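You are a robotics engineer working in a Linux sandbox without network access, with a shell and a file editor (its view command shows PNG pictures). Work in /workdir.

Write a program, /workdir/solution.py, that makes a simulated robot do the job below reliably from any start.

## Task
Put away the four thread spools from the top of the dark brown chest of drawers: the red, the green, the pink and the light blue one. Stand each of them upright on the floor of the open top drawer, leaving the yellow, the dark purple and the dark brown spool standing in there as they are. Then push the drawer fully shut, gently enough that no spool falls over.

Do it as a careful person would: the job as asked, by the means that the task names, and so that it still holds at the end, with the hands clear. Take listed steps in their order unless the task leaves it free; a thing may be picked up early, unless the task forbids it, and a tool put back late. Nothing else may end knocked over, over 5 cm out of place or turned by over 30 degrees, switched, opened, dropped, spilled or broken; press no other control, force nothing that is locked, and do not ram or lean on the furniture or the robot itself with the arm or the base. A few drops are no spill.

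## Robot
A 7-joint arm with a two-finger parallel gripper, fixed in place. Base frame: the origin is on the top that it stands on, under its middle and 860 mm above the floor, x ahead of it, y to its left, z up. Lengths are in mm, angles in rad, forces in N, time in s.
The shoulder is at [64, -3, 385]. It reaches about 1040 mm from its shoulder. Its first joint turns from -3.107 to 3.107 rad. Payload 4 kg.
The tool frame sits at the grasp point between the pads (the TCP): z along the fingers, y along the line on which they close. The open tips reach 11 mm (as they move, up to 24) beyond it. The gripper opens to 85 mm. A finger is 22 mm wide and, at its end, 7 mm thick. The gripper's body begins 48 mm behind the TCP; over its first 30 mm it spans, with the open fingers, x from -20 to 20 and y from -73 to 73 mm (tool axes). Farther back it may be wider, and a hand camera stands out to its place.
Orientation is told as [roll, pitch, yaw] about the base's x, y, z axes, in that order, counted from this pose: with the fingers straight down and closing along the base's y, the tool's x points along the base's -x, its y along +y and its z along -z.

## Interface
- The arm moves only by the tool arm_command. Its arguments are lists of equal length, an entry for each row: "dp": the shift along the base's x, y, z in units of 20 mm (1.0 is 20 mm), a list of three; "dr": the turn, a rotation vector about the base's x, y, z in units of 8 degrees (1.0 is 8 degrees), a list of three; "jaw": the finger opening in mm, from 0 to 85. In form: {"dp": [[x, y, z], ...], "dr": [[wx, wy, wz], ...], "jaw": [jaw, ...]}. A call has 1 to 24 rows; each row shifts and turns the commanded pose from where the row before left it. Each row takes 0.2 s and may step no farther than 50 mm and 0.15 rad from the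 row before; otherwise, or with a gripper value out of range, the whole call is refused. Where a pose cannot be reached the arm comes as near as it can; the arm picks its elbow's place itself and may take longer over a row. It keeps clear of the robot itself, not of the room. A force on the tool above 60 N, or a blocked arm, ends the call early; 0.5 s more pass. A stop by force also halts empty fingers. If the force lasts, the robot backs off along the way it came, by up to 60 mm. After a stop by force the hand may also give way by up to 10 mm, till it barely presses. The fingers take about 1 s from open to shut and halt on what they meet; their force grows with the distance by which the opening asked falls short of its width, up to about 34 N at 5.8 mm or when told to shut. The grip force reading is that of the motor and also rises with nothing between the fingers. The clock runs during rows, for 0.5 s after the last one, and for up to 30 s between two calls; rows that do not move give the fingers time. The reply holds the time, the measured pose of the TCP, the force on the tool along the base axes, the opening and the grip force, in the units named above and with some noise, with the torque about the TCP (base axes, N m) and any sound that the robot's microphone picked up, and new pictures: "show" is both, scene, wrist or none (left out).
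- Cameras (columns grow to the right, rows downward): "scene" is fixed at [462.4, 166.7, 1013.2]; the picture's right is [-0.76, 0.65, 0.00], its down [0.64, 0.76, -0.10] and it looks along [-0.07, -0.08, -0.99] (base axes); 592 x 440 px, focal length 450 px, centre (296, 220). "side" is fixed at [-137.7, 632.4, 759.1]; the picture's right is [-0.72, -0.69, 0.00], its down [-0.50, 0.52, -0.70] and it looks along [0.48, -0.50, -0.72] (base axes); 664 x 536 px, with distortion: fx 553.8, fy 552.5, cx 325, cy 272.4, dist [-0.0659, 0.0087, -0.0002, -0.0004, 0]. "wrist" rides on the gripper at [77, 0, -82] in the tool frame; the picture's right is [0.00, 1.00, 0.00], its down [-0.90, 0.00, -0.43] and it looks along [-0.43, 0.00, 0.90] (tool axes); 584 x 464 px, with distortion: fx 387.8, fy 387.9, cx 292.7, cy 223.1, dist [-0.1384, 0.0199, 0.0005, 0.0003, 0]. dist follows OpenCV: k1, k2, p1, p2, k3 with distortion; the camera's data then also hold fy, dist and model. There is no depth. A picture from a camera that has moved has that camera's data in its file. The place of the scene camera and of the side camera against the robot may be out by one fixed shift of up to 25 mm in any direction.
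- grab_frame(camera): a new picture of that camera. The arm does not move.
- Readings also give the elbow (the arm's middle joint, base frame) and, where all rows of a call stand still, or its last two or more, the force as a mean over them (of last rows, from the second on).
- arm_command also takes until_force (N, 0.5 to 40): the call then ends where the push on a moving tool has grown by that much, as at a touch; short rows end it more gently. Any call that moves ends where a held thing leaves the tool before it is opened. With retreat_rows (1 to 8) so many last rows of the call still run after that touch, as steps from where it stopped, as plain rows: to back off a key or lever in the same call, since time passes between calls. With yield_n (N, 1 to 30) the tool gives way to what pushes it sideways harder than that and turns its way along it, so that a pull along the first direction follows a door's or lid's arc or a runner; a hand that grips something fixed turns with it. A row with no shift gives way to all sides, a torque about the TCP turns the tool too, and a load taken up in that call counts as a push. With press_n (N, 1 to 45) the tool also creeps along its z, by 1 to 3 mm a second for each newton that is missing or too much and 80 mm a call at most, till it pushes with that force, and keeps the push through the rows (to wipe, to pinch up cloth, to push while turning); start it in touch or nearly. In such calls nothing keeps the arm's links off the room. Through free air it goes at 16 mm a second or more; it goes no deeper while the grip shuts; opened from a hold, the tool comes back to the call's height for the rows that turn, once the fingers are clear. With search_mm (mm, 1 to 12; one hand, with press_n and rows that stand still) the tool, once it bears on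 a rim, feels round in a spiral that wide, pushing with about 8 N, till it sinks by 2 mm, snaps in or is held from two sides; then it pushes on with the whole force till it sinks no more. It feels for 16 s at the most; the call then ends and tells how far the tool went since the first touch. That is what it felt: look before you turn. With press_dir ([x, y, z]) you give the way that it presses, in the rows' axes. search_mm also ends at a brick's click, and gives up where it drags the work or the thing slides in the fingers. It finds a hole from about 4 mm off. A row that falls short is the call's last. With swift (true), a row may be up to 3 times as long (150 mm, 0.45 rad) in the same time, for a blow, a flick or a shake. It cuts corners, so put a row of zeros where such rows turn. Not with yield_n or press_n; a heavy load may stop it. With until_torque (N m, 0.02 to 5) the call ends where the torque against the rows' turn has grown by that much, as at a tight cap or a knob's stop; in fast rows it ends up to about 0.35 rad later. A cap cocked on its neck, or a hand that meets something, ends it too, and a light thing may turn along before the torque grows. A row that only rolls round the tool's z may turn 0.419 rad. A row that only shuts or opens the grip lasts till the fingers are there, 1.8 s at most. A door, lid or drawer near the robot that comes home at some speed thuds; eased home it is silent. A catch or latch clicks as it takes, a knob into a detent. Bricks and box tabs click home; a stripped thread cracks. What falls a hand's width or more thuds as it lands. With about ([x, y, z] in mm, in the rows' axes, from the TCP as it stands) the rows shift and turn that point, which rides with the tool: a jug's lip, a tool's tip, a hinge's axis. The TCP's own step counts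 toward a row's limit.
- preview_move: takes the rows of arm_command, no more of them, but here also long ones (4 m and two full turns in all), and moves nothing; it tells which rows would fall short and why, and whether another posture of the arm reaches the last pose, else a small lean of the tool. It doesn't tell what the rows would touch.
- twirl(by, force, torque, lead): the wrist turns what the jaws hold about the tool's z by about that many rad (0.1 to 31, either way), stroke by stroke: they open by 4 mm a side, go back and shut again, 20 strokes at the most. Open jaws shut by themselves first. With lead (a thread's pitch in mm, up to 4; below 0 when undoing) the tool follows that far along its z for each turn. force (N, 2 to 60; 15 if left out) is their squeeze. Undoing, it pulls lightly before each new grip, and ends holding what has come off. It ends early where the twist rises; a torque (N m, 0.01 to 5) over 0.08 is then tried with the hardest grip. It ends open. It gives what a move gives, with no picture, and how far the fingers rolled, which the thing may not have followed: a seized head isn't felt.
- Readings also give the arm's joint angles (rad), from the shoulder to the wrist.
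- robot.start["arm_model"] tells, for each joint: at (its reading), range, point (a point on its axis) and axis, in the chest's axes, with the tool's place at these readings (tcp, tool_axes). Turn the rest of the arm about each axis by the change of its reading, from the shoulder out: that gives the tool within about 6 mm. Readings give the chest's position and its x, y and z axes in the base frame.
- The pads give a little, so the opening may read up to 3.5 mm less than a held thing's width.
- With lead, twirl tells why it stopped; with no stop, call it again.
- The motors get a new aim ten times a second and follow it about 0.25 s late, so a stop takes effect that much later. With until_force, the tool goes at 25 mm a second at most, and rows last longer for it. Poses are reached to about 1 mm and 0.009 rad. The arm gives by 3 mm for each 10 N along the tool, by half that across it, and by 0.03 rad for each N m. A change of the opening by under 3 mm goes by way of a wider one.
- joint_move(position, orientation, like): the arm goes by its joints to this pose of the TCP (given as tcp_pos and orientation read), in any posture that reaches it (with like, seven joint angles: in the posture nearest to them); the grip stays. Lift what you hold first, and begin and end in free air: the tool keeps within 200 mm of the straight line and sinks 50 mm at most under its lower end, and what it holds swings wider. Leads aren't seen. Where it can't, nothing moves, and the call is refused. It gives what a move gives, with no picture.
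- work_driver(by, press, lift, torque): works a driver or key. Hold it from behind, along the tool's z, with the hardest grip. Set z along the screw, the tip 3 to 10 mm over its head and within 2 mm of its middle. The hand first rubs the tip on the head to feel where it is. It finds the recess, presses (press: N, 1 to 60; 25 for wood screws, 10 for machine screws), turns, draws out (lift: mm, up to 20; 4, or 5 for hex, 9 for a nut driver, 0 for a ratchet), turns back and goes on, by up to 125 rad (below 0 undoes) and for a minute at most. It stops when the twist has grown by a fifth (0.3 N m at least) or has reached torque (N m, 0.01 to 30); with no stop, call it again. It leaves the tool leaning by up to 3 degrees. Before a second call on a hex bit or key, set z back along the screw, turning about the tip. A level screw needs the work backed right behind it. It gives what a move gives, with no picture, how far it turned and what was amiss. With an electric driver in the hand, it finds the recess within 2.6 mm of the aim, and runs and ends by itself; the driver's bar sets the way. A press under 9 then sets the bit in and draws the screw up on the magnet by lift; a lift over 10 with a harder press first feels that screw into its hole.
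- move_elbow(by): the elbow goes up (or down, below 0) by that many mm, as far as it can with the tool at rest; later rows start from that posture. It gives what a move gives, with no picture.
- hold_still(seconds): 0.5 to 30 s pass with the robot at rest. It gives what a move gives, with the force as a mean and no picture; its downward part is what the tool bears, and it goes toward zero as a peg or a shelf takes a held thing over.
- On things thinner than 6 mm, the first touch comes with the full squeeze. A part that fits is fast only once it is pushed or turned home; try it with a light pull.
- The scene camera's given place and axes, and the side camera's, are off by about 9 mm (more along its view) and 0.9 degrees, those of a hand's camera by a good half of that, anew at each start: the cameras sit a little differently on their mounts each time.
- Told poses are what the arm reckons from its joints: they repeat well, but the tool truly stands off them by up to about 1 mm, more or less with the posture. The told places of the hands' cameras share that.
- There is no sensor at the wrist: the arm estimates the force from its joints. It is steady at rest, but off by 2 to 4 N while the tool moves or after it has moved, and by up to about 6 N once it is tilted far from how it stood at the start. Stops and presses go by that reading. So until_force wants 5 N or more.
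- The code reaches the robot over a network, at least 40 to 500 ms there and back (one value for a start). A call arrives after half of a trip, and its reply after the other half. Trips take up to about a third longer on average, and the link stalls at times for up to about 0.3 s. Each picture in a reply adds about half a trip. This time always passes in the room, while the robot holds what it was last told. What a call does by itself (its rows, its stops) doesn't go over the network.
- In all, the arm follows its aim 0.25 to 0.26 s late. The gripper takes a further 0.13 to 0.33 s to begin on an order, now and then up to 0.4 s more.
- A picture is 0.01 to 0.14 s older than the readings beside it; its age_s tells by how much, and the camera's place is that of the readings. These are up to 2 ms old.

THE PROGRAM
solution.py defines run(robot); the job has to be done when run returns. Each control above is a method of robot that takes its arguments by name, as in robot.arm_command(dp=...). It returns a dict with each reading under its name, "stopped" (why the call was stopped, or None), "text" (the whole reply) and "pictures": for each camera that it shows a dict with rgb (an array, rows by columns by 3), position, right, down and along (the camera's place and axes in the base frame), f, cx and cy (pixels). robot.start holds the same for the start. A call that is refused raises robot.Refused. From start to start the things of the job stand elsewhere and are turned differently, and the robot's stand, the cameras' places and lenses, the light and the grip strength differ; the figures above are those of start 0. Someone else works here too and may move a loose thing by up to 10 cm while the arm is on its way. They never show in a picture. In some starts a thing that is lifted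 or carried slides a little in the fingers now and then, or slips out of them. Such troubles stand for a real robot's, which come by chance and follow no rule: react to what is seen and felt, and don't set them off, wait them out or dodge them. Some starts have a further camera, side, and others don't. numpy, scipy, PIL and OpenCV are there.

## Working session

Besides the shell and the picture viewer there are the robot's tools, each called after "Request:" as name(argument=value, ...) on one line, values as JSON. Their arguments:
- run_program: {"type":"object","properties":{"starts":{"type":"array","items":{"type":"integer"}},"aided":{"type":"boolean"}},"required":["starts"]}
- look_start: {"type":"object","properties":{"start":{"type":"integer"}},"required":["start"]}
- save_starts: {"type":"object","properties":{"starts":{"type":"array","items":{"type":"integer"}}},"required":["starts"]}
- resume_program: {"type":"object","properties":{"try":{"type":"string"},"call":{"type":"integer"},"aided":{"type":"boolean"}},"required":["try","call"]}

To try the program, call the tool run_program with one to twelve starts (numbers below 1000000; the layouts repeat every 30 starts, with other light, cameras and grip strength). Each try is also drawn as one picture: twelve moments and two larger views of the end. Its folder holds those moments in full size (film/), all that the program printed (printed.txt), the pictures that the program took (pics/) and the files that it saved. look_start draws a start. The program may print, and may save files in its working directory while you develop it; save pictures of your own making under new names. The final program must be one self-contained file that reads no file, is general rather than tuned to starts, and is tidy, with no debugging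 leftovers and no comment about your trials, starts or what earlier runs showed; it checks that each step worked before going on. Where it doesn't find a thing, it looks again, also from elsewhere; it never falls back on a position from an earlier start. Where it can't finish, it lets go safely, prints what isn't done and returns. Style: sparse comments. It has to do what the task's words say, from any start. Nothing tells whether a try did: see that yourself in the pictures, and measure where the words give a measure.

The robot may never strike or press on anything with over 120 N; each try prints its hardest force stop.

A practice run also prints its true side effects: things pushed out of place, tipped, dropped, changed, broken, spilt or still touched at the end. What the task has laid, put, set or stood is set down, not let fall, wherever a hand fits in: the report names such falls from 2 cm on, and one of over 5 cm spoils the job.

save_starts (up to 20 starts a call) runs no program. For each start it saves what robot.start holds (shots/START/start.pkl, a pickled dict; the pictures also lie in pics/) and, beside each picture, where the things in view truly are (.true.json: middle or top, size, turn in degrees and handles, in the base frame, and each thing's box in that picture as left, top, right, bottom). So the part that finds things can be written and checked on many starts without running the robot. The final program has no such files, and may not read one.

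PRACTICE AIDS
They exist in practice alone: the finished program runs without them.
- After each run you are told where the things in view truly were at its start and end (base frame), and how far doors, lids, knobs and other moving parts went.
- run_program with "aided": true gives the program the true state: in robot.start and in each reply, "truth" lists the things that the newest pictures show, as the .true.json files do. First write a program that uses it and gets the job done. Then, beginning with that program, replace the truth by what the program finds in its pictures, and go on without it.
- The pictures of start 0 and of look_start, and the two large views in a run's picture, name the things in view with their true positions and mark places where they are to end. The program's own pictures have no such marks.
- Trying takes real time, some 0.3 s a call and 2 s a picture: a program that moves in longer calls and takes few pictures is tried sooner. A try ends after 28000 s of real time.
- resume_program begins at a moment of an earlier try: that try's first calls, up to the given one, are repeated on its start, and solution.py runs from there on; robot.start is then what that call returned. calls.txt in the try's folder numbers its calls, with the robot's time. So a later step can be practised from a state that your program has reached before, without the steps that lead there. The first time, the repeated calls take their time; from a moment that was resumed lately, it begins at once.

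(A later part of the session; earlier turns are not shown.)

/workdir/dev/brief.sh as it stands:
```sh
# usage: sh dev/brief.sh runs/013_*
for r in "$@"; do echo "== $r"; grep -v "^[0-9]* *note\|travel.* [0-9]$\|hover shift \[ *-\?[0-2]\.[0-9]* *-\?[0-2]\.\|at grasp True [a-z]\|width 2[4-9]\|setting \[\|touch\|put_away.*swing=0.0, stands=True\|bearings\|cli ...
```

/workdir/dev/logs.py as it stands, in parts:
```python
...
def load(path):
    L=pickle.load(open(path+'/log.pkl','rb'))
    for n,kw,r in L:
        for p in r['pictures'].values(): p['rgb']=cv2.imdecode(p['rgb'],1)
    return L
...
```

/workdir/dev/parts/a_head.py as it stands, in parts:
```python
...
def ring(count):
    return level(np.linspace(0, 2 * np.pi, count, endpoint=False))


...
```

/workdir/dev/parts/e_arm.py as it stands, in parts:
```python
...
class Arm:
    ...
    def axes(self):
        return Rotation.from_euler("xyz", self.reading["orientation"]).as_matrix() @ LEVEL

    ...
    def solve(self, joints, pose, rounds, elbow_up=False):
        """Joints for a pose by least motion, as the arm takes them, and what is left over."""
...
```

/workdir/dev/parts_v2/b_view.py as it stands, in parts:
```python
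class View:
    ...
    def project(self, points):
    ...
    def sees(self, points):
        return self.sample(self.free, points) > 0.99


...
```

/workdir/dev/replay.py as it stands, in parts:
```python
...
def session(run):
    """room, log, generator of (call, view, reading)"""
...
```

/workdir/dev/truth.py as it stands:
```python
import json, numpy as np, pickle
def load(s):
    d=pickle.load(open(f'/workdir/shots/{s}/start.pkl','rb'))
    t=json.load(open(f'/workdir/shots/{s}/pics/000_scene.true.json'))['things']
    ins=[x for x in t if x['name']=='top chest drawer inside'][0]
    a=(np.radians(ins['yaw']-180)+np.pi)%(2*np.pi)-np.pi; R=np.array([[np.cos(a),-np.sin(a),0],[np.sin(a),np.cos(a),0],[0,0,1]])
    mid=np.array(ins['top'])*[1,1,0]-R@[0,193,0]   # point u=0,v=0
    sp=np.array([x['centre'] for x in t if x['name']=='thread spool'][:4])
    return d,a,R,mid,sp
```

Request:
run_program(starts=[47,50,31,36,38,41,48,52,53,58])

```text
start 47: the program ran to its end; ended at 217 s after 92 calls; force stops 0; side effects: none; picture: runs/013_start47/film.png
truly, at the start (base frame, mm): thread spool middle [691.0, 53.0, 23.0], turned 156.0 degrees; top chest drawer inside top [350.0, 193.0, -217.0], turned 180.0 degrees; thread spool middle [689.0, 1.0, 23.0], turned 108.0 degrees; thread spool middle [792.0, -157.0, 23.0], turned -113.0 degrees; thread spool middle [402.0, -76.0, 23.0], turned 106.0 degrees; top chest drawer middle [350.0, 256.0, -169.0], slid to 300.0 (shut 0.0, open 343.0); desk lamp plug middle [270.0, -338.0, 140.0], turned 180.0 degrees; kettle base plug middle [420.0, -338.0, 140.0], turned 180.0 degrees; desk lamp cord middle [198.0, -226.0, 38.0]; desk lamp middle [-11.0, -245.0, 228.0], turned -90.0 degrees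; kettle lid middle [614.0, -121.0, 215.0], turned to -0.0 degrees (shut 0.0, open 82.0); kettle base cord middle [478.0, -286.0, 23.0]; kettle middle [586.0, -120.0, 114.0], turned 180.0 degrees; kettle switch middle [562.0, -24.0, 38.0], turned to 0.0 degrees (shut 0.0, open 14.0)
truly, at the end (base frame, mm): thread spool middle [436.0, -65.0, -195.0], turned 170.0 degrees; thread spool middle [345.0, -65.0, -195.0], turned 107.0 degrees; thread spool middle [272.0, -19.0, -195.0], turned -98.0 degrees; thread spool middle [660.0, -65.0, -195.0], turned 122.0 degrees; top chest drawer middle [350.0, -44.0, -169.0], slid to -0.0 (shut 0.0, open 343.0); kettle switch middle [562.0, -24.0, 38.0], turned to 0.0 degrees (shut 0.0, open 14.0); kettle middle [586.0, -120.0, 114.0], turned 180.0 degrees; thread spool middle [180.0, -47.0, -195.0], turned 150.0 degrees; kettle base middle [618.0, -120.0, 12.0], turned 180.0 degrees; kettle lid middle [614.0, -121.0, 215.0], turned to -0.0 degrees (shut 0.0, open 82.0); thread spool middle [290.0, -137.0, -195.0], turned -12.0 degrees; thread spool middle [560.0, -67.0, -195.0], turned 5.0 degrees; desk lamp cord middle [198.0, -226.0, 38.0]
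truly, parts that move: top chest drawer slides from 0 (shut) to 343 (open) mm: 300 at the start, -0 to 300 on the way, -0 at the end; kettle lid turns from 0 (shut) to 82 (open) degrees: -0 at the start, -0 to -0 on the way, -0 at the end; kettle switch turns from 0 (shut) to 14 (open) degrees: 0 at the start, 0 to 0 on the way, 0 at the end; middle chest drawer slides from 0 (shut) to 343 (open) mm: 0 at the start, 0 to 0 on the way, 0 at the end
The spools stand in the drawer, and it is shut.

start 50: the program ran to its end; ended at 294 s after 125 calls; force stops 0; side effects: none; picture: runs/013_start50/film.png
truly, at the start (base frame, mm): thread spool middle [407.0, 83.0, 23.0], turned 159.0 degrees; top chest drawer inside top [300.0, 193.0, -217.0], turned 180.0 degrees; thread spool middle [732.0, -170.0, 23.0], turned 145.0 degrees; thread spool middle [762.0, -64.0, 23.0], turned -32.0 degrees; thread spool middle [617.0, 6.0, 23.0], turned 155.0 degrees; top chest drawer middle [300.0, 256.0, -169.0], slid to 300.0 (shut 0.0, open 343.0); kettle switch middle [513.0, -23.0, 38.0], turned to 0.0 degrees (shut 0.0, open 14.0); kettle lid middle [565.0, -121.0, 215.0], turned to -0.0 degrees (shut 0.0, open 82.0); kettle middle [537.0, -120.0, 114.0], turned -180.0 degrees
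truly, at the end (base frame, mm): thread spool middle [383.0, -62.0, -195.0], turned 147.0 degrees; thread spool middle [218.0, -16.0, -195.0], turned 129.0 degrees; thread spool middle [610.0, -62.0, -195.0], turned -90.0 degrees; thread spool middle [293.0, -48.0, -195.0], turned 126.0 degrees; top chest drawer middle [300.0, -44.0, -169.0], slid to -0.0 (shut 0.0, open 343.0); kettle switch middle [513.0, -23.0, 38.0], turned to 0.0 degrees (shut 0.0, open 14.0); kettle middle [537.0, -120.0, 114.0], turned -180.0 degrees; thread spool middle [130.0, -47.0, -195.0], turned 150.0 degrees; kettle base middle [568.0, -120.0, 12.0], turned -180.0 degrees; kettle lid middle [565.0, -121.0, 215.0], turned to -0.0 degrees (shut 0.0, open 82.0); thread spool middle [240.0, -137.0, -195.0], turned -12.0 degrees; desk lamp cord middle [148.0, -226.0, 38.0]; thread spool middle [510.0, -67.0, -195.0], turned 5.0 degrees
truly, parts that move: top chest drawer slides from 0 (shut) to 343 (open) mm: 300 at the start, -0 to 300 on the way, -0 at the end; kettle switch turns from 0 (shut) to 14 (open) degrees: 0 at the start, 0 to 0 on the way, 0 at the end; kettle lid turns from 0 (shut) to 82 (open) degrees: -0 at the start, -0 to -0 on the way, -0 at the end; middle chest drawer slides from 0 (shut) to 343 (open) mm: 0 at the start, 0 to 0 on the way, 0 at the end
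The spools stand in the drawer, and it is shut.

start 31: the program ran to its end; ended at 203 s after 90 calls; force stops 0; side effects: none; picture: runs/013_start31/film.png
truly, at the start (base frame, mm): thread spool middle [390.0, -41.0, 23.0], turned 15.0 degrees; top chest drawer inside top [350.0, 193.0, -217.0], turned 180.0 degrees; thread spool middle [747.0, 37.0, 23.0], turned -147.0 degrees; thread spool middle [801.0, -98.0, 23.0], turned 129.0 degrees; thread spool middle [326.0, -128.0, 23.0], turned 97.0 degrees; top chest drawer middle [350.0, 256.0, -169.0], slid to 300.0 (shut 0.0, open 343.0); kettle lid middle [614.0, -121.0, 215.0], turned to -0.0 degrees (shut 0.0, open 82.0); kettle base plug middle [420.0, -338.0, 140.0], turned 180.0 degrees; kettle middle [586.0, -120.0, 114.0], turned 180.0 degrees; desk lamp plug middle [270.0, -338.0, 140.0], turned 180.0 degrees; kettle base cord middle [478.0, -286.0, 23.0]; kettle base middle [618.0, -120.0, 12.0], turned 180.0 degrees; kettle switch middle [562.0, -24.0, 38.0], turned to 0.0 degrees (shut 0.0, open 14.0); desk lamp cord middle [198.0, -226.0, 38.0]
truly, at the end (base frame, mm): thread spool middle [345.0, -50.0, -195.0], turned 30.0 degrees; thread spool middle [434.0, -65.0, -195.0], turned -147.0 degrees; thread spool middle [659.0, -66.0, -195.0], turned 128.0 degrees; thread spool middle [254.0, -66.0, -195.0], turned 96.0 degrees; top chest drawer middle [350.0, -44.0, -169.0], slid to -0.0 (shut 0.0, open 343.0); kettle switch middle [562.0, -24.0, 38.0], turned to 0.0 degrees (shut 0.0, open 14.0); kettle middle [586.0, -120.0, 114.0], turned 180.0 degrees; thread spool middle [180.0, -47.0, -195.0], turned 150.0 degrees; kettle base middle [618.0, -120.0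, 12.0], turned 180.0 degrees; kettle lid middle [614.0, -121.0, 215.0], turned to -0.0 degrees (shut 0.0, open 82.0); thread spool middle [290.0, -137.0, -195.0], turned -12.0 degrees; desk lamp cord middle [198.0, -226.0, 38.0]; thread spool middle [560.0, -67.0, -195.0], turned 5.0 degrees
truly, parts that move: top chest drawer slides from 0 (shut) to 343 (open) mm: 300 at the start, -0 to 300 on the way, -0 at the end; kettle lid turns from 0 (shut) to 82 (open) degrees: -0 at the start, -0 to -0 on the way, -0 at the end; kettle switch turns from 0 (shut) to 14 (open) degrees: 0 at the start, 0 to 0 on the way, 0 at the end; middle chest drawer slides from 0 (shut) to 343 (open) mm: 0 at the start, 0 to 0 on the way, 0 at the end
The spools stand in the drawer, and it is shut.

start 36: the program ran to its end; ended at 242 s after 109 calls; force stops 0; side effects: none; picture: runs/013_start36/film.png
truly, at the start (base frame, mm): thread spool middle [339.0, 43.0, 23.0], turned -83.0 degrees; top chest drawer inside top [350.0, 193.0, -217.0], turned 180.0 degrees; thread spool middle [442.0, -111.0, 23.0], turned 111.0 degrees; thread spool middle [461.0, 12.0, 23.0], turned 113.0 degrees; thread spool middle [332.0, 91.0, 23.0], turned -111.0 degrees; top chest drawer middle [350.0, 256.0, -169.0], slid to 300.0 (shut 0.0, open 343.0); kettle base plug middle [420.0, -338.0, 140.0], turned 180.0 degrees; kettle lid middle [614.0, -121.0, 215.0], turned to -0.0 degrees (shut 0.0, open 82.0); desk lamp plug middle [270.0, -338.0, 140.0], turned 180.0 degrees; kettle middle [586.0, -120.0, 114.0], turned 180.0 degrees; kettle base cord middle [478.0, -286.0, 23.0]; kettle base middle [618.0, -120.0, 12.0], turned 180.0 degrees; kettle switch middle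 [562.0, -24.0, 38.0], turned to 0.0 degrees (shut 0.0, open 14.0); desk lamp cord middle [198.0, -226.0, 38.0]
truly, at the end (base frame, mm): thread spool middle [339.0, 43.0, 23.0], turned -83.0 degrees; top chest drawer inside top [350.0, 193.0, -217.0], turned 180.0 degrees; thread spool middle [442.0, -111.0, 23.0], turned 111.0 degrees; thread spool middle [461.0, 12.0, 23.0], turned 113.0 degrees; thread spool middle [424.0, 178.0, -195.0], turned -8.0 degrees; top chest drawer middle [350.0, 256.0, -169.0], slid to 300.0 (shut 0.0, open 343.0); thread spool middle [290.0, 163.0, -195.0], turned -12.0 degrees; thread spool middle [560.0, 233.0, -195.0], turned 5.0 degrees; thread spool middle [180.0, 253.0, -195.0], turned 150.0 degrees; kettle switch middle [562.0, -24.0, 38.0], turned to 0.0 degrees (shut 0.0, open 14.0); middle chest drawer middle [350.0, -44.0, -413.0], slid to 0.0 (shut 0.0, open 343.0); kettle base middle [618.0, -120.0, 12.0], turned 180.0 degrees
truly, parts that move: top chest drawer slides from 0 (shut) to 343 (open) mm: 300 at the start, 300 to 300 on the way, 300 at the end; kettle lid turns from 0 (shut) to 82 (open) degrees: -0 at the start, -0 to -0 on the way, -0 at the end; kettle switch turns from 0 (shut) to 14 (open) degrees: 0 at the start, 0 to 0 on the way, 0 at the end; middle chest drawer slides from 0 (shut) to 343 (open) mm: 0 at the start, 0 to 0 on the way, 0 at the end
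The pink spool slipped out of the fingers.
The pink spool slipped out of the fingers.
The pink spool slipped out of the fingers.
Not done: row 6 steps farther than a row can; nothing moved. The drawer is not shut.

start 38: the program ran to its end; ended at 218 s after 99 calls; force stops 0; side effects: none; picture: runs/013_start38/film.png
truly, at the start (base frame, mm): thread spool middle [750.0, -86.0, 23.0], turned 3.0 degrees; top chest drawer inside top [350.0, 193.0, -217.0], turned 180.0 degrees; thread spool middle [812.0, 87.0, 23.0], turned -93.0 degrees; thread spool middle [793.0, 1.0, 23.0], turned 30.0 degrees; thread spool middle [630.0, 3.0, 23.0], turned -119.0 degrees; top chest drawer middle [350.0, 256.0, -169.0], slid to 300.0 (shut 0.0, open 343.0); kettle lid middle [614.0, -121.0, 215.0], turned to -0.0 degrees (shut 0.0, open 82.0); kettle base plug middle [420.0, -338.0, 140.0], turned 180.0 degrees; kettle middle [586.0, -120.0, 114.0], turned 180.0 degrees; kettle base cord middle [478.0, -286.0, 23.0]; kettle switch middle [562.0, -24.0, 38.0], turned to 0.0 degrees (shut 0.0, open 14.0); kettle base middle [618.0, -120.0, 12.0], turned 180.0 degrees; desk lamp plug middle [270.0, -338.0, 140.0], turned 180.0 degrees; desk lamp cord middle [198.0, -226.0, 38.0]
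truly, at the end (base frame, mm): thread spool middle [268.0, -20.0, -195.0], turned -58.0 degrees; thread spool middle [433.0, -67.0, -195.0], turned -95.0 degrees; thread spool middle [659.0, -66.0, -195.0], turned 59.0 degrees; thread spool middle [343.0, -49.0, -195.0], turned -166.0 degrees; top chest drawer middle [350.0, -44.0, -169.0], slid to -0.0 (shut 0.0, open 343.0); kettle switch middle [562.0, -24.0, 38.0], turned to 0.0 degrees (shut 0.0, open 14.0); kettle middle [586.0, -120.0, 114.0], turned 180.0 degrees; thread spool middle [180.0, -47.0, -195.0], turned 150.0 degrees; kettle base middle [618.0, -120.0, 12.0], turned 180.0 degrees; kettle lid middle [614.0, -121.0, 215.0], turned to -0.0 degrees (shut 0.0, open 82.0); thread spool middle [290.0, -137.0, -195.0], turned -12.0 degrees; desk lamp cord middle [198.0, -226.0, 38.0]; thread spool middle [560.0, -67.0, -195.0], turned 5.0 degrees
truly, parts that move: top chest drawer slides from 0 (shut) to 343 (open) mm: 300 at the start, -0 to 300 on the way, -0 at the end; kettle lid turns from 0 (shut) to 82 (open) degrees: -0 at the start, -0 to -0 on the way, -0 at the end; kettle switch turns from 0 (shut) to 14 (open) degrees: 0 at the start, 0 to 0 on the way, 0 at the end; middle chest drawer slides from 0 (shut) to 343 (open) mm: 0 at the start, 0 to 0 on the way, 0 at the end
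The spools stand in the drawer, and it is shut.

start 41: the program ran to its end; ended at 207 s after 90 calls; force stops 0; side effects: none; picture: runs/013_start41/film.png
truly, at the start (base frame, mm): thread spool middle [383.0, 54.0, 23.0], turned 93.0 degrees; top chest drawer inside top [350.0, 193.0, -217.0], turned 180.0 degrees; thread spool middle [466.0, 54.0, 23.0], turned 157.0 degrees; thread spool middle [779.0, -177.0, 23.0], turned -48.0 degrees; thread spool middle [530.0, 78.0, 23.0], turned 162.0 degrees; top chest drawer middle [350.0, 256.0, -169.0], slid to 300.0 (shut 0.0, open 343.0); kettle switch middle [562.0, -24.0, 38.0], turned to 0.0 degrees (shut 0.0, open 14.0); kettle lid middle [614.0, -121.0, 215.0], turned to -0.0 degrees (shut 0.0, open 82.0)
truly, at the end (base frame, mm): thread spool middle [345.0, -65.0, -195.0], turned 108.0 degrees; thread spool middle [660.0, -66.0, -195.0], turned -158.0 degrees; thread spool middle [270.0, -21.0, -195.0], turned -34.0 degrees; thread spool middle [435.0, -64.0, -195.0], turned 177.0 degrees; top chest drawer middle [350.0, -44.0, -169.0], slid to -0.0 (shut 0.0, open 343.0); kettle switch middle [562.0, -24.0, 38.0], turned to 0.0 degrees (shut 0.0, open 14.0); kettle middle [586.0, -120.0, 114.0], turned 180.0 degrees; thread spool middle [180.0, -47.0, -195.0], turned 150.0 degrees; kettle base middle [618.0, -120.0, 12.0], turned 180.0 degrees; kettle lid middle [614.0, -121.0, 215.0], turned to -0.0 degrees (shut 0.0, open 82.0); thread spool middle [290.0, -137.0, -195.0], turned -12.0 degrees; desk lamp cord middle [198.0, -226.0, 38.0]; thread spool middle [560.0, -67.0, -195.0], turned 5.0 degrees
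truly, parts that move: top chest drawer slides from 0 (shut) to 343 (open) mm: 300 at the start, -0 to 300 on the way, -0 at the end; kettle switch turns from 0 (shut) to 14 (open) degrees: 0 at the start, 0 to 0 on the way, 0 at the end; kettle lid turns from 0 (shut) to 82 (open) degrees: -0 at the start, -0 to -0 on the way, -0 at the end; middle chest drawer slides from 0 (shut) to 343 (open) mm: 0 at the start, 0 to 0 on the way, 0 at the end
The spools stand in the drawer, and it is shut.

start 48: the program ran to its end; ended at 199 s after 91 calls; force stops 0; side effects: none; picture: runs/013_start48/film.png
truly, at the start (base frame, mm): thread spool middle [478.0, 63.0, 23.0], turned 48.0 degrees; top chest drawer inside top [350.0, 193.0, -217.0], turned 180.0 degrees; thread spool middle [355.0, -84.0, 23.0], turned 145.0 degrees; thread spool middle [811.0, -55.0, 23.0], turned 61.0 degrees; thread spool middle [366.0, -171.0, 23.0], turned 84.0 degrees; top chest drawer middle [350.0, 256.0, -169.0], slid to 300.0 (shut 0.0, open 343.0)
truly, at the end (base frame, mm): thread spool middle [434.0, -63.0, -195.0], turned 63.0 degrees; thread spool middle [658.0, -67.0, -195.0], turned 132.0 degrees; thread spool middle [344.0, -65.0, -195.0], turned 66.0 degrees; thread spool middle [269.0, -7.0, -195.0], turned 53.0 degrees; top chest drawer middle [350.0, -44.0, -169.0], slid to -0.0 (shut 0.0, open 343.0); kettle switch middle [562.0, -24.0, 38.0], turned to 0.0 degrees (shut 0.0, open 14.0); kettle middle [586.0, -120.0, 114.0], turned 180.0 degrees; thread spool middle [180.0, -47.0, -195.0], turned 150.0 degrees; kettle base middle [618.0, -120.0, 12.0], turned 180.0 degrees; kettle lid middle [614.0, -121.0, 215.0], turned to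 -0.0 degrees (shut 0.0, open 82.0); thread spool middle [290.0, -137.0, -195.0], turned -12.0 degrees; desk lamp cord middle [198.0, -226.0, 38.0]; thread spool middle [560.0, -67.0, -195.0], turned 5.0 degrees
truly, parts that move: top chest drawer slides from 0 (shut) to 343 (open) mm: 300 at the start, -0 to 300 on the way, -0 at the end; kettle lid turns from 0 (shut) to 82 (open) degrees: -0 at the start, -0 to -0 on the way, -0 at the end; kettle switch turns from 0 (shut) to 14 (open) degrees: 0 at the start, 0 to 0 on the way, 0 at the end; middle chest drawer slides from 0 (shut) to 343 (open) mm: 0 at the start, 0 to 0 on the way, 0 at the end; desk lamp switch slides from 0 (shut) to 2 (open) mm: -0 at the start, -0 to -0 on the way, -0 at the end
The spools stand in the drawer, and it is shut.

start 52: the program ran to its end; ended at 286 s after 151 calls; force stops 0; side effects: none; picture: runs/013_start52/film.png
truly, at the start (base frame, mm): thread spool middle [121.0, 234.0, 23.0], turned 123.0 degrees; top chest drawer inside top [76.0, 349.0, -217.0], turned -135.0 degrees; thread spool middle [548.0, 448.0, 23.0], turned -25.0 degrees; thread spool middle [458.0, 468.0, 23.0], turned -17.0 degrees; thread spool middle [299.0, 241.0, 23.0], turned 8.0 degrees; top chest drawer middle [31.0, 393.0, -169.0], slid to 300.0 (shut 0.0, open 343.0); kettle switch middle [379.0, 346.0, 38.0], turned to 0.0 degrees (shut 0.0, open 14.0); kettle lid middle [484.0, 314.0, 215.0], turned to -0.0 degrees (shut 0.0, open 82.0); kettle middle [464.0, 295.0, 114.0], turned -135.0 degrees
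truly, at the end (base frame, mm): thread spool middle [121.0, 234.0, 23.0], turned 123.0 degrees; top chest drawer inside top [76.0, 349.0, -217.0], turned -135.0 degrees; thread spool middle [262.0, 599.0, -195.0], turned -88.0 degrees; thread spool middle [103.0, 440.0, -195.0], turned -22.0 degrees; thread spool middle [41.0, 374.0, -195.0], turned -7.0 degrees; top chest drawer middle [31.0, 393.0, -169.0], slid to 300.0 (shut 0.0, open 343.0); kettle lid middle [484.0, 314.0, 215.0], turned to -0.0 degrees (shut 0.0, open 82.0); kettle switch middle [379.0, 346.0, 38.0], turned to 0.0 degrees (shut 0.0, open 14.0); kettle middle [464.0, 295.0, 114.0], turned -135.0 degrees; kettle base middle [486.0, 317.0, 12.0], turned -135.0 degrees
truly, parts that move: top chest drawer slides from 0 (shut) to 343 (open) mm: 300 at the start, 300 to 300 on the way, 300 at the end; kettle switch turns from 0 (shut) to 14 (open) degrees: 0 at the start, 0 to 0 on the way, 0 at the end; kettle lid turns from 0 (shut) to 82 (open) degrees: -0 at the start, -0 to -0 on the way, -0 at the end
Not done: not standing in the drawer: the red spool. The drawer is not shut.

start 53: the program ran to its end; ended at 217 s after 107 calls; force stops 0; side effects: none; picture: runs/013_start53/film.png
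truly, at the start (base frame, mm): thread spool middle [464.0, 19.0, 23.0], turned -169.0 degrees; top chest drawer inside top [350.0, 193.0, -217.0], turned 180.0 degrees; thread spool middle [596.0, 23.0, 23.0], turned -116.0 degrees; thread spool middle [783.0, 89.0, 23.0], turned 125.0 degrees; thread spool middle [643.0, 97.0, 23.0], turned 45.0 degrees; top chest drawer middle [350.0, 256.0, -169.0], slid to 300.0 (shut 0.0, open 343.0); kettle base plug middle [420.0, -338.0, 140.0], turned -180.0 degrees; desk lamp plug middle [270.0, -338.0, 140.0], turned -180.0 degrees; kettle lid middle [615.0, -121.0, 215.0], turned to -0.0 degrees (shut 0.0, open 82.0); kettle base cord middle [478.0, -286.0, 23.0]; kettle middle [587.0, -120.0, 114.0], turned -180.0 degrees; desk lamp cord middle [198.0, -226.0, 38.0]; kettle switch middle [563.0, -23.0, 38.0], turned to 0.0 degrees (shut 0.0, open 14.0); kettle base middle [618.0, -120.0, 12.0], turned -180.0 degrees; desk lamp middle [-11.0, -245.0, 228.0], turned -90.0 degrees
truly, at the end (base frame, mm): thread spool middle [269.0, -21.0, -195.0], turned -151.0 degrees; thread spool middle [659.0, -64.0, -195.0], turned -115.0 degrees; thread spool middle [344.0, -65.0, -195.0], turned 124.0 degrees; thread spool middle [434.0, -66.0, -195.0], turned 60.0 degrees; top chest drawer middle [350.0, -44.0, -169.0], slid to -0.0 (shut 0.0, open 343.0); kettle switch middle [563.0, -23.0, 38.0], turned to 0.0 degrees (shut 0.0, open 14.0); kettle middle [587.0, -120.0, 114.0], turned -180.0 degrees; thread spool middle [180.0, -47.0, -195.0], turned 150.0 degrees; kettle base middle [618.0, -120.0, 12.0], turned -180.0 degrees; kettle lid middle [615.0, -121.0, 215.0], turned to -0.0 degrees (shut 0.0, open 82.0);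 thread spool middle [290.0, -137.0, -195.0], turned -12.0 degrees; desk lamp cord middle [198.0, -226.0, 38.0]; thread spool middle [560.0, -67.0, -195.0], turned 5.0 degrees
truly, parts that move: top chest drawer slides from 0 (shut) to 343 (open) mm: 300 at the start, -0 to 300 on the way, -0 at the end; kettle lid turns from 0 (shut) to 82 (open) degrees: -0 at the start, -0 to -0 on the way, -0 at the end; kettle switch turns from 0 (shut) to 14 (open) degrees: 0 at the start, 0 to 0 on the way, 0 at the end; middle chest drawer slides from 0 (shut) to 343 (open) mm: 0 at the start, 0 to 0 on the way, 0 at the end
The red spool slipped out of the fingers.
The spools stand in the drawer, and it is shut.

start 58: the program ran to its end; ended at 222 s after 92 calls; force stops 0; side effects: none; picture: runs/013_start58/film.png
truly, at the start (base frame, mm): thread spool middle [336.0, -103.0, 23.0], turned 8.0 degrees; top chest drawer inside top [350.0, 193.0, -217.0], turned 180.0 degrees; thread spool middle [765.0, 88.0, 23.0], turned 65.0 degrees; thread spool middle [576.0, 5.0, 23.0], turned 163.0 degrees; thread spool middle [332.0, -41.0, 23.0], turned -151.0 degrees; top chest drawer middle [350.0, 256.0, -169.0], slid to 300.0 (shut 0.0, open 343.0); kettle lid middle [615.0, -121.0, 215.0], turned to -0.0 degrees (shut 0.0, open 82.0); kettle middle [587.0, -120.0, 114.0], turned -180.0 degrees; kettle switch middle [563.0, -23.0, 38.0], turned to 0.0 degrees (shut 0.0, open 14.0); kettle base middle [618.0, -120.0, 12.0], turned -180.0 degrees; kettle base plug middle [420.0, -338.0, 140.0], turned -180.0 degrees; kettle base cord middle [478.0, -286.0, 23.0]; desk lamp plug middle [270.0, -338.0, 140.0], turned -180.0 degrees
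truly, at the end (base frame, mm): thread spool middle [269.0, -18.0, -195.0], turned 22.0 degrees; thread spool middle [433.0, -64.0, -195.0], turned 68.0 degrees; thread spool middle [344.0, -64.0, -195.0], turned 178.0 degrees; thread spool middle [659.0, -65.0, -195.0], turned -135.0 degrees; top chest drawer middle [350.0, -44.0, -169.0], slid to -0.0 (shut 0.0, open 343.0); kettle switch middle [562.0, -23.0, 38.0], turned to 0.0 degrees (shut 0.0, open 14.0); kettle middle [587.0, -120.0, 114.0], turned -180.0 degrees; thread spool middle [180.0, -47.0, -195.0], turned 150.0 degrees; kettle base middle [618.0, -120.0, 12.0], turned -180.0 degrees; kettle lid middle [615.0, -121.0, 215.0], turned to -0.0 degrees (shut 0.0, open 82.0); thread spool middle [290.0, -137.0, -195.0], turned -12.0 degrees; desk lamp cord middle [198.0, -226.0, 38.0]; thread spool middle [560.0, -67.0, -195.0], turned 5.0 degrees
truly, parts that move: top chest drawer slides from 0 (shut) to 343 (open) mm: 300 at the start, -0 to 300 on the way, -0 at the end; kettle lid turns from 0 (shut) to 82 (open) degrees: -0 at the start, -0 to -0 on the way, -0 at the end; kettle switch turns from 0 (shut) to 14 (open) degrees: 0 at the start, 0 to 0 on the way, 0 at the end; middle chest drawer slides from 0 (shut) to 343 (open) mm: 0 at the start, 0 to 0 on the way, 0 at the end
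The spools stand in the drawer, and it is shut.
```

```bash
cd /workdir && sh dev/brief.sh runs/013_start36 runs/013_start52 runs/013_start53 runs/013_start50 runs/013_start38
```

```text
== runs/013_start36
2 travel [415.   220.   380.     4.26   0.  ] None
25 ['heard: thud']
25 STOP arm_command stopped in row 16: the held thing left the tool; the commanded pose is now the measured on [416.5, 208.1, -51.8]
25 recover
25   lost near pink[396, 179, -19]
37 search [light blue[460, 10, 22], red[338, 41, 22], green[441, -113, 22], pink[412, 139, -203]@-1.25]
37 put_away pink[412, 139, -203]@-1.25 ([ 411.95241398,  139.64059643, -188.73289642,    1.89659265,    0.52359878]), jaw=40, swing=0.0, stands=False)
52 put_away pink[464, 260, -203]@3.13 ([ 461.81323672,  259.75832761, -189.50203069,    6.26818531,   -0.6981317 ]), jaw=42, swing=np.float64(1.3089969389957472), stands=
60 STOP arm_command stopped in row 9: the held thing left the tool; the commanded pose is now the measured one [413.0, 261.4, -131.4]
60 recover
60   lost near pink[429, 261, -162]@3.14
72 search [light blue[460, 10, 22], red[338, 41, 22], green[441, -113, 22], pink[467, 221, -203]@2.96]
72 put_away pink[467, 221, -203]@2.96 ([ 465.16137372,  221.47646909, -189.50203069,    6.09818531,   -0.6981317 ]), jaw=42, swing=np.float64(1.3089969389957472), stands=
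81 ['heard: thud']
81 STOP arm_command stopped in row 24: the held thing left the tool; the commanded pose is now the measured on [355.0, 248.0, -81.7]
81 recover
81   lost near pink[349, 246, -91]
93 search [light blue[460, 10, 22], red[338, 41, 22], green[441, -113, 22], pink[388, 247, -203]@-0.01]
93 put_away pink[388, 247, -203]@-0.01 ([ 386.879952  ,  246.8908324 , -188.64138967,   -0.015     ,    0.43633231]), jaw=42, swing=np.float64(-1.3089969389957472), stand
== runs/013_start52
16 regroup
18 put_away red[121, 236, 22] None
30 search [red[120, 236, 22], pink[298, 243, 22], light blue[457, 470, 22], green[547, 449, 22]]
66 vacated green[547, 449, 22]
79 search [red[120, 236, 22], light blue[102, 442, -194], pink[40, 375, -194], green[536, 511, 22]]
95 regroup
97 put_away red[120, 236, 22] None
109 search [red[120, 236, 22], light blue[102, 442, -194], pink[39, 375, -194], green[261, 600, -194]]
109 regroup
111 put_away red[120, 236, 22] None
123 search [red[120, 236, 22], light blue[102, 442, -194], pink[39, 375, -194], green[261, 600, -194]]
137 travel [-171.79  325.94  130.      1.79    0.2 ] None
137 regroup
139 travel [-171.79  325.94  130.      1.79    0.2 ] None
147 search [red[120, 235, 22], light blue[102, 441, -194], pink[40, 375, -194], green[261, 600, -194]]
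== runs/013_start53
75 STOP arm_command stopped in row 8: the held thing left the tool; the commanded pose is now the measured one [268.9, 281.4, -148.3]
75 recover
75   lost near red[269, 280, -116]
83 search [pink[434, 234, -194], light blue[345, 235, -194], green[660, 235, -194], red[280, 272, -194]]
102 search [pink[434, 233, -194], light blue[345, 235, -194], green[660, 234, -194], red[270, 278, -194]]
105   push 2.7 True  [-0.6, 2.4, 1.2]
== runs/013_start50
34 search [red[406, 86, 22], pink[616, 9, 22], green[731, -166, 22], light blue[761, -60, 22]]
40   at grasp True None [-0.51 -0.01  0.7   0.01  0.  ]
43 vacated red[406, 85, 22]
49 search [pink[617, 9, 22], green[732, -167, 22], light blue[762, -61, 22], red[326, 52, 22]]
120 search [red[383, 240, -194], pink[292, 255, -194], light blue[610, 241, -194], green[218, 286, -194]]
123   push -1.7 True  [-0.8, -0.2, 2.5]
== runs/013_start38
24 search [pink[628, 1, 22], red[748, -88, 22], light blue[791, -2, 22], green[744, 26, 22]]
94 search [green[432, 232, -194], pink[343, 249, -194], light blue[658, 232, -194], red[269, 279, -194]]
97   push 3.1 True  [0.0, 1.5, 1.0]
```

```bash
cd /workdir && ls runs/013_start52/pics | head -20; python3 - <<'E'
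import sys,glob,cv2,numpy as np; sys.path.insert(0,'dev'); import viz
fs=sorted(glob.glob('runs/013_start52/pics/*.png'))
ims=[cv2.imread(f) for f in fs]
print(len(ims),[f[-13:] for f in fs[:16]])
a=[cv2.resize(cv2.imread(f),(584,464)) for f in [sorted(glob.glob('runs/013_start52/film/*'))[1]]+[fs[i] for i in (2,8,14)]]
cv2.imwrite('/tmp/a.png',np.vstack([np.hstack(a[:2]),np.hstack(a[2:])]))
E
```

```text
000_scene.json
000_scene.png
000_side.json
000_side.png
000_wrist.json
000_wrist.png
008_wrist.json
008_wrist.png
010_wrist.json
010_wrist.png
013_wrist.json
013_wrist.png
015_wrist.json
015_wrist.png
017_wrist.json
017_wrist.png
020_wrist.json
020_wrist.png
027_wrist.json
027_wrist.png
57 ['000_scene.png', '/000_side.png', '000_wrist.png', '008_wrist.png', '010_wrist.png', '013_wrist.png', '015_wrist.png', '017_wrist.png', '020_wrist.png', '027_wrist.png', '029_wrist.png', '032_wrist.png', '034_wrist.png', '037_wrist.png', '039_wrist.png', '042_wrist.png']
```

View /tmp/a.png

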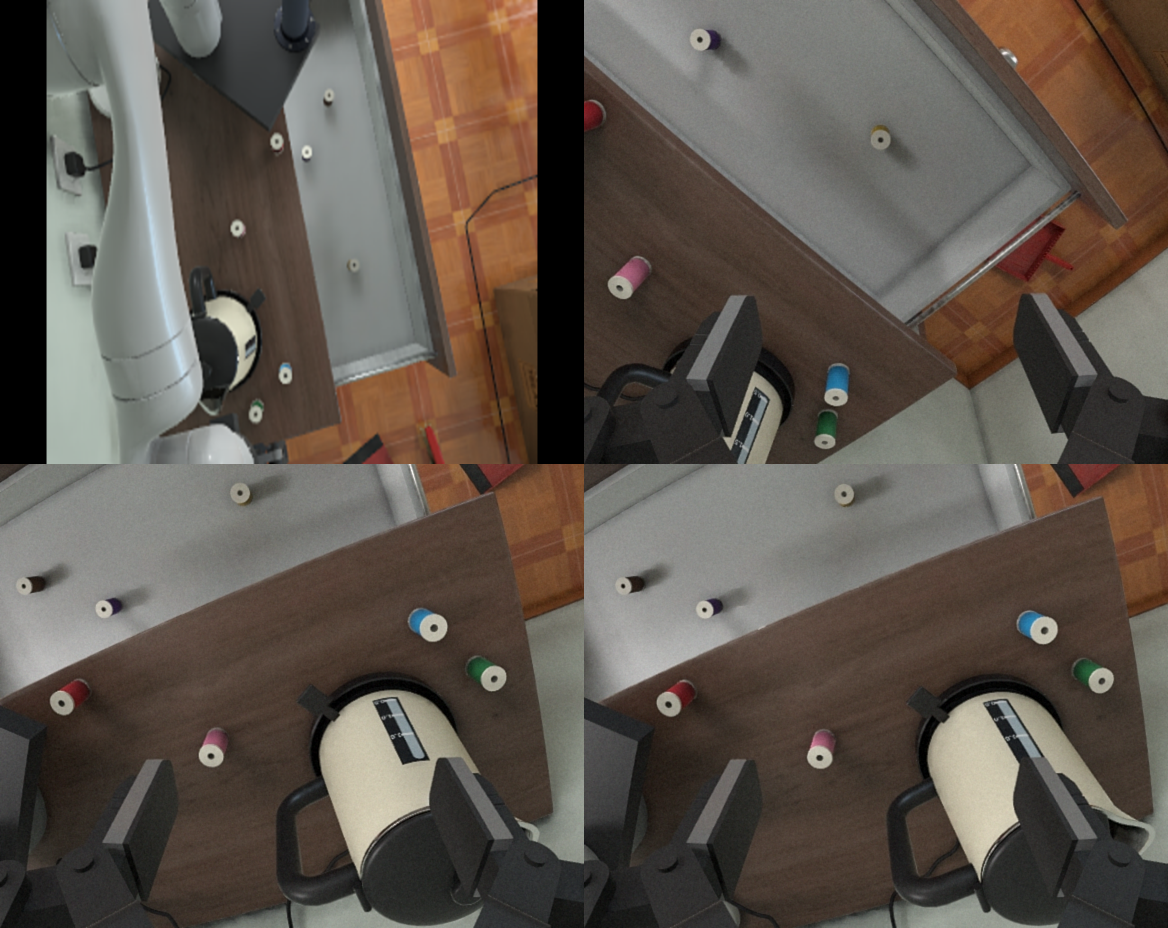

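```bash
cd /workdir && cat > /tmp/st.py <<'E'
exec(open('/workdir/dev/replay.py').read())
import sys
def draw(run,box,nmax=4):
    room,L,gen=session(run); out=[]; eyes=[]
    (x0,x1),(y0,y1),(z0,z1)=box
    for i,v,r in gen:
        c=np.array([x1,y1,z1]); p=v.project(c[None].astype(float))[0]
        if 30<p[0]<560 and 30<p[1]<440 and (c-v.eye)@v.axes[:,2]>0 and v.sees(c[None].astype(float))[0] and all(np.linalg.norm(v.eye-e)>60 for e in eyes):
            eyes.append(v.eye); im=cv2.convertScaleAbs(v.rgb[...,::-1],alpha=1.7).copy()
            for a,b in (((x1,y0,z1),(x1,y1,z1)),((x0,y1,z1),(x1,y1,z1)),((x1,y1,z0),(x1,y1,z1))):
                P=np.linspace(a,b,30); P=P[(P-v.eye)@v.axes[:,2]>20]
                cv2.polylines(im,[v.project(P).astype(np.int32)],False,(0,255,0),1)
            cv2.putText(im,'%d %s'%(i,v.eye.round()),(5,15),0,0.5,(0,255,255),1); out.append(im)
    return out[:nmax]
o=draw('/workdir/runs/013_start52',((-90,140),(-135,220),(0,102)))
while len(o)<4: o.append(np.zeros_like(o[0]))
cv2.imwrite('/tmp/a.png',np.vstack([np.hstack(o[:2]),np.hstack(o[2:])]))
E
python3 /tmp/st.py
```

```text
(no output)
```

View /tmp/a.png

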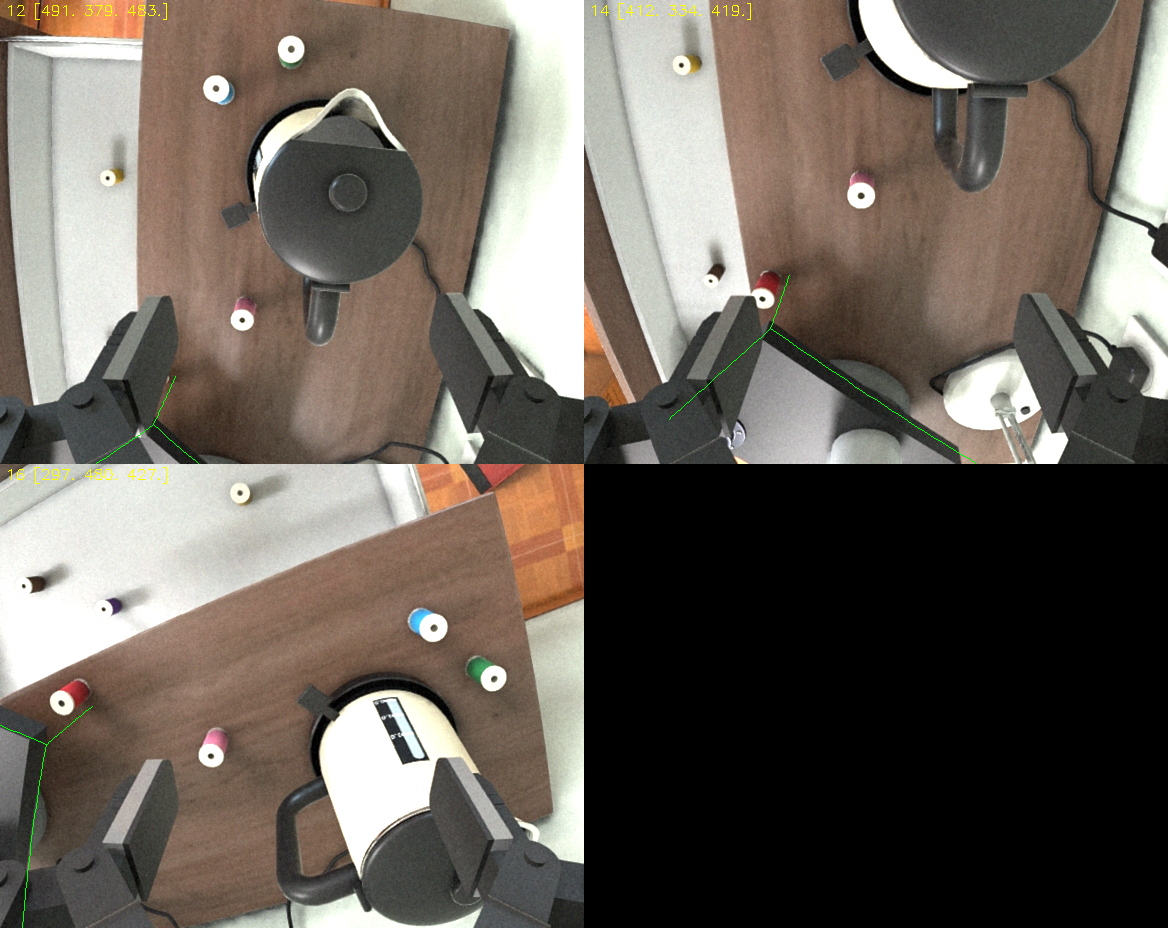

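```bash
cd /workdir && cat > /tmp/st2.py <<'E'
exec(open('/workdir/dev/replay.py').read())
out=[]; keep=[]
for run in ('013_start52','013_start50'):
    room,L,gen=session('/workdir/runs/'+run); eyes=[]
    for i,v,r in gen:
        c=np.array([120,205,100.]); p=v.project(c[None])[0]
        if 8<p[0]<576 and 8<p[1]<456 and (c-v.eye)@v.axes[:,2]>0 and v.sees(c[None])[0] and all(np.linalg.norm(v.eye-e)>60 for e in eyes) and len(eyes)<4:
            eyes.append(v.eye); im=cv2.convertScaleAbs(v.rgb[...,::-1],alpha=2.2); x0,y0=int(np.clip(p[0]-48,0,584-96)),int(np.clip(p[1]-48,0,464-96))
            im=cv2.resize(im[y0:y0+96,x0:x0+96],None,fx=3,fy=3,interpolation=cv2.INTER_CUBIC)
            cv2.putText(im,'%d'%len(out),(5,15),0,0.5,(0,255,255),1); out.append(im); keep.append((v.lens,v.dist,v.eye,v.axes,x0,y0)); print(len(out)-1,run,i,v.eye.round())
pickle.dump(keep,open('/tmp/keep.pkl','wb'))
while len(out)<8: out.append(np.zeros_like(out[0]))
cv2.imwrite('/tmp/a.png',np.vstack([np.hstack(out[:4]),np.hstack(out[4:8])]))
E
python3 /tmp/st2.py
```

```text
0 013_start52 12 [491. 379. 483.]
1 013_start52 14 [412. 334. 419.]
2 013_start52 16 [297. 480. 427.]
3 013_start50 6 [385. 292. 371.]
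```

View /tmp/a.png

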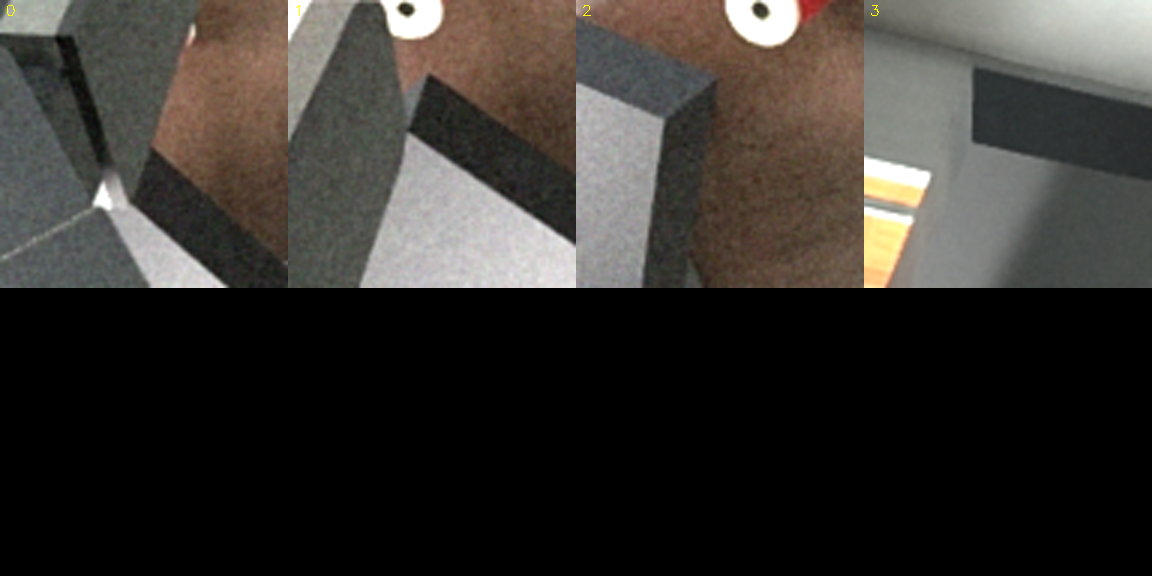

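```bash
cd /workdir && cat > /tmp/st3.py <<'E'
import pickle,numpy as np,cv2
K=pickle.load(open('/tmp/keep.pkl','rb'))
for name,pts in (('top',{1:(408-288,131),2:(665-576,119),3:(973-864,142)}),('low',{1:(429-288,73),2:(716-576,80),3:(974-864,67)})):
    A=0;b=0;rs=[]
    for k,(x,y) in pts.items():
        lens,dist,eye,axes,x0,y0=K[k]
        f=cv2.undistortPoints(np.array([[[x0+(x+.5)/3-.5,y0+(y+.5)/3-.5]]]),lens,dist).ravel(); d=axes@np.r_[f,1]; d/=np.linalg.norm(d)
        M=np.eye(3)-np.outer(d,d); A=A+M; b=b+M@eye; rs.append((M,eye))
    p=np.linalg.solve(A,b); print(name,p.round(1),[round(np.linalg.norm(M@(p-e)),1) for M,e in rs])
E
python3 /tmp/st3.py; python3 - <<'E'
import pickle,numpy as np
log=pickle.load(open('/workdir/runs/013_start36/log.pkl','rb'))
for i in list(range(22,27))+list(range(55,62))+list(range(77,83))+list(range(99,len(log))):
    n,kw,r=log[i]; print(i,n[:5],len(kw.get('dp',[])),kw.get('jaw',[None])[-1],r.get('time'),r.get('tcp_pos'),r.get('orientation'),r.get('grip_width'))
E
tail -5 runs/013_start36/debug.txt | cut -c1-200
```

```text
top [120.7 217.3 101.7] [np.float64(0.4), np.float64(0.6), np.float64(0.5)]
low [121.2 217.4  69.9] [np.float64(0.4), np.float64(0.2), np.float64(0.4)]
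22 grab_ 0 None None None None None
23 arm_c 1 18.0 50.8 [331.5, 89.2, 28.8] [-0.003, -0.002, -1.572] 25.9
24 arm_c 9 18.0 53.5 [332.3, 89.7, 103.7] [0.001, 0.005, -1.564] 25.9
25 arm_c 18 18.0 57.7 [416.5, 208.1, -51.8] [0.002, 0.002, -1.571] 17.8
26 arm_c 1 50.0 59.4 [416.2, 207.8, -51.9] [0.002, 0.0, -1.571] 50.0
55 arm_c 1 42.0 123.0 [412.7, 261.7, -131.9] [-0.003, 0.698, 3.119] 42.0
56 arm_c 4 42.0 124.7 [432.5, 261.2, -155.5] [-0.002, 0.698, 3.13] 42.0
57 arm_c 8 42.0 127.5 [461.7, 260.7, -189.9] [-0.002, 0.698, 3.13] 42.0
58 grab_ 0 None None None None None
59 arm_c 1 18.0 130.4 [461.5, 261.1, -189.4] [0.007, 0.694, 3.126] 25.9
60 arm_c 9 18.0 133.9 [413.0, 261.4, -131.4] [-0.005, 0.698, 3.128] 18.5
61 arm_c 1 50.0 135.5 [413.0, 261.4, -131.3] [-0.005, 0.698, 3.128] 50.4
77 arm_c 8 42.0 170.4 [465.6, 222.9, -189.6] [-0.005, 0.696, 2.977] 42.0
78 grab_ 0 None None None None None
79 arm_c 1 18.0 173.3 [465.5, 223.1, -189.3] [-0.005, 0.696, 2.977] 25.9
80 arm_c 9 18.0 176.0 [417.1, 230.8, -131.7] [0.003, 0.702, 2.983] 25.9
81 arm_c 24 18.0 182.7 [355.0, 248.0, -81.7] [-0.007, -0.613, -3.14] 18.5
82 arm_c 1 50.0 184.4 [355.0, 248.0, -81.7] [-0.007, -0.613, -3.14] 50.4
99 grab_ 0 None None None None None
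100 arm_c 1 18.0 221.8 [387.5, 246.8, -188.5] [0.002, -0.44, -3.101] 25.9
101 arm_c 9 18.0 224.5 [419.2, 248.2, -120.3] [0.0, -0.436, -3.103] 25.9
102 arm_c 24 18.0 230.4 [420.2, 180.3, -83.2] [0.004, 0.873, 2.627] 25.9
103 grab_ 0 None None None None None
104 arm_c 8 18.0 233.6 [421.4, 179.0, -163.9] [0.005, 0.873, 2.62] 25.9
105 arm_c 11 18.0 236.5 [420.3, 181.1, -190.9] [-0.003, 0.876, 2.611] 25.9
106 arm_c 1 42.0 238.3 [420.6, 180.9, -190.9] [-0.005, 0.878, 2.609] 42.0
107 arm_c 8 42.0 240.8 [370.5, 209.4, -142.9] [-0.003, 0.876, 2.611] 42.0
108 grab_ 0 None None None None None
103 note [yellow[559, 232, -194]]
105   touch [-0.5  1.6 -2.1 -6.3 -0. ] 25.9
108 note [pink[424, 177, -194], yellow[559, 232, -194]]
108 put_away red[338, 41, 22] Grasp(pose=array([338.16077243,  41.05579363,  29.        ,   0.26179939,   0.        ]), jaw=50, swing=0.0, stands=True)
108 travel [338.16  41.06 104.     0.26   0.  ] 5
```

```bash
cd /workdir && cat > /tmp/st4.py <<'E'
exec(open('/workdir/dev/replay.py').read())
out=[]
for run,calls in (('013_start52',(14,)),('013_start41',(14,16)),('013_start50',(14,))):
    room,L,gen=session('/workdir/runs/'+run)
    for i,v,r in gen:
        if i in calls:
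            im=cv2.convertScaleAbs(v.rgb[...,::-1],alpha=1.8).copy()
            for R,col in ((100,(0,255,0)),(120,(0,255,255)),(140,(0,0,255))):
                for p in v.project(ring(60)*R): cv2.circle(im,tuple(p.astype(int).tolist()),1,col,-1)
            for p in v.project(np.linspace([121,217,102],[121,-135,102],30)): cv2.circle(im,tuple(p.astype(int).tolist()),1,(255,0,0),-1)
            out.append(im[200:])
        if i>20: break
cv2.imwrite('/tmp/a.png',np.vstack([np.hstack(out[:2]),np.hstack(out[2:4])]))
E
python3 /tmp/st4.py
```

```text
(no output)
```

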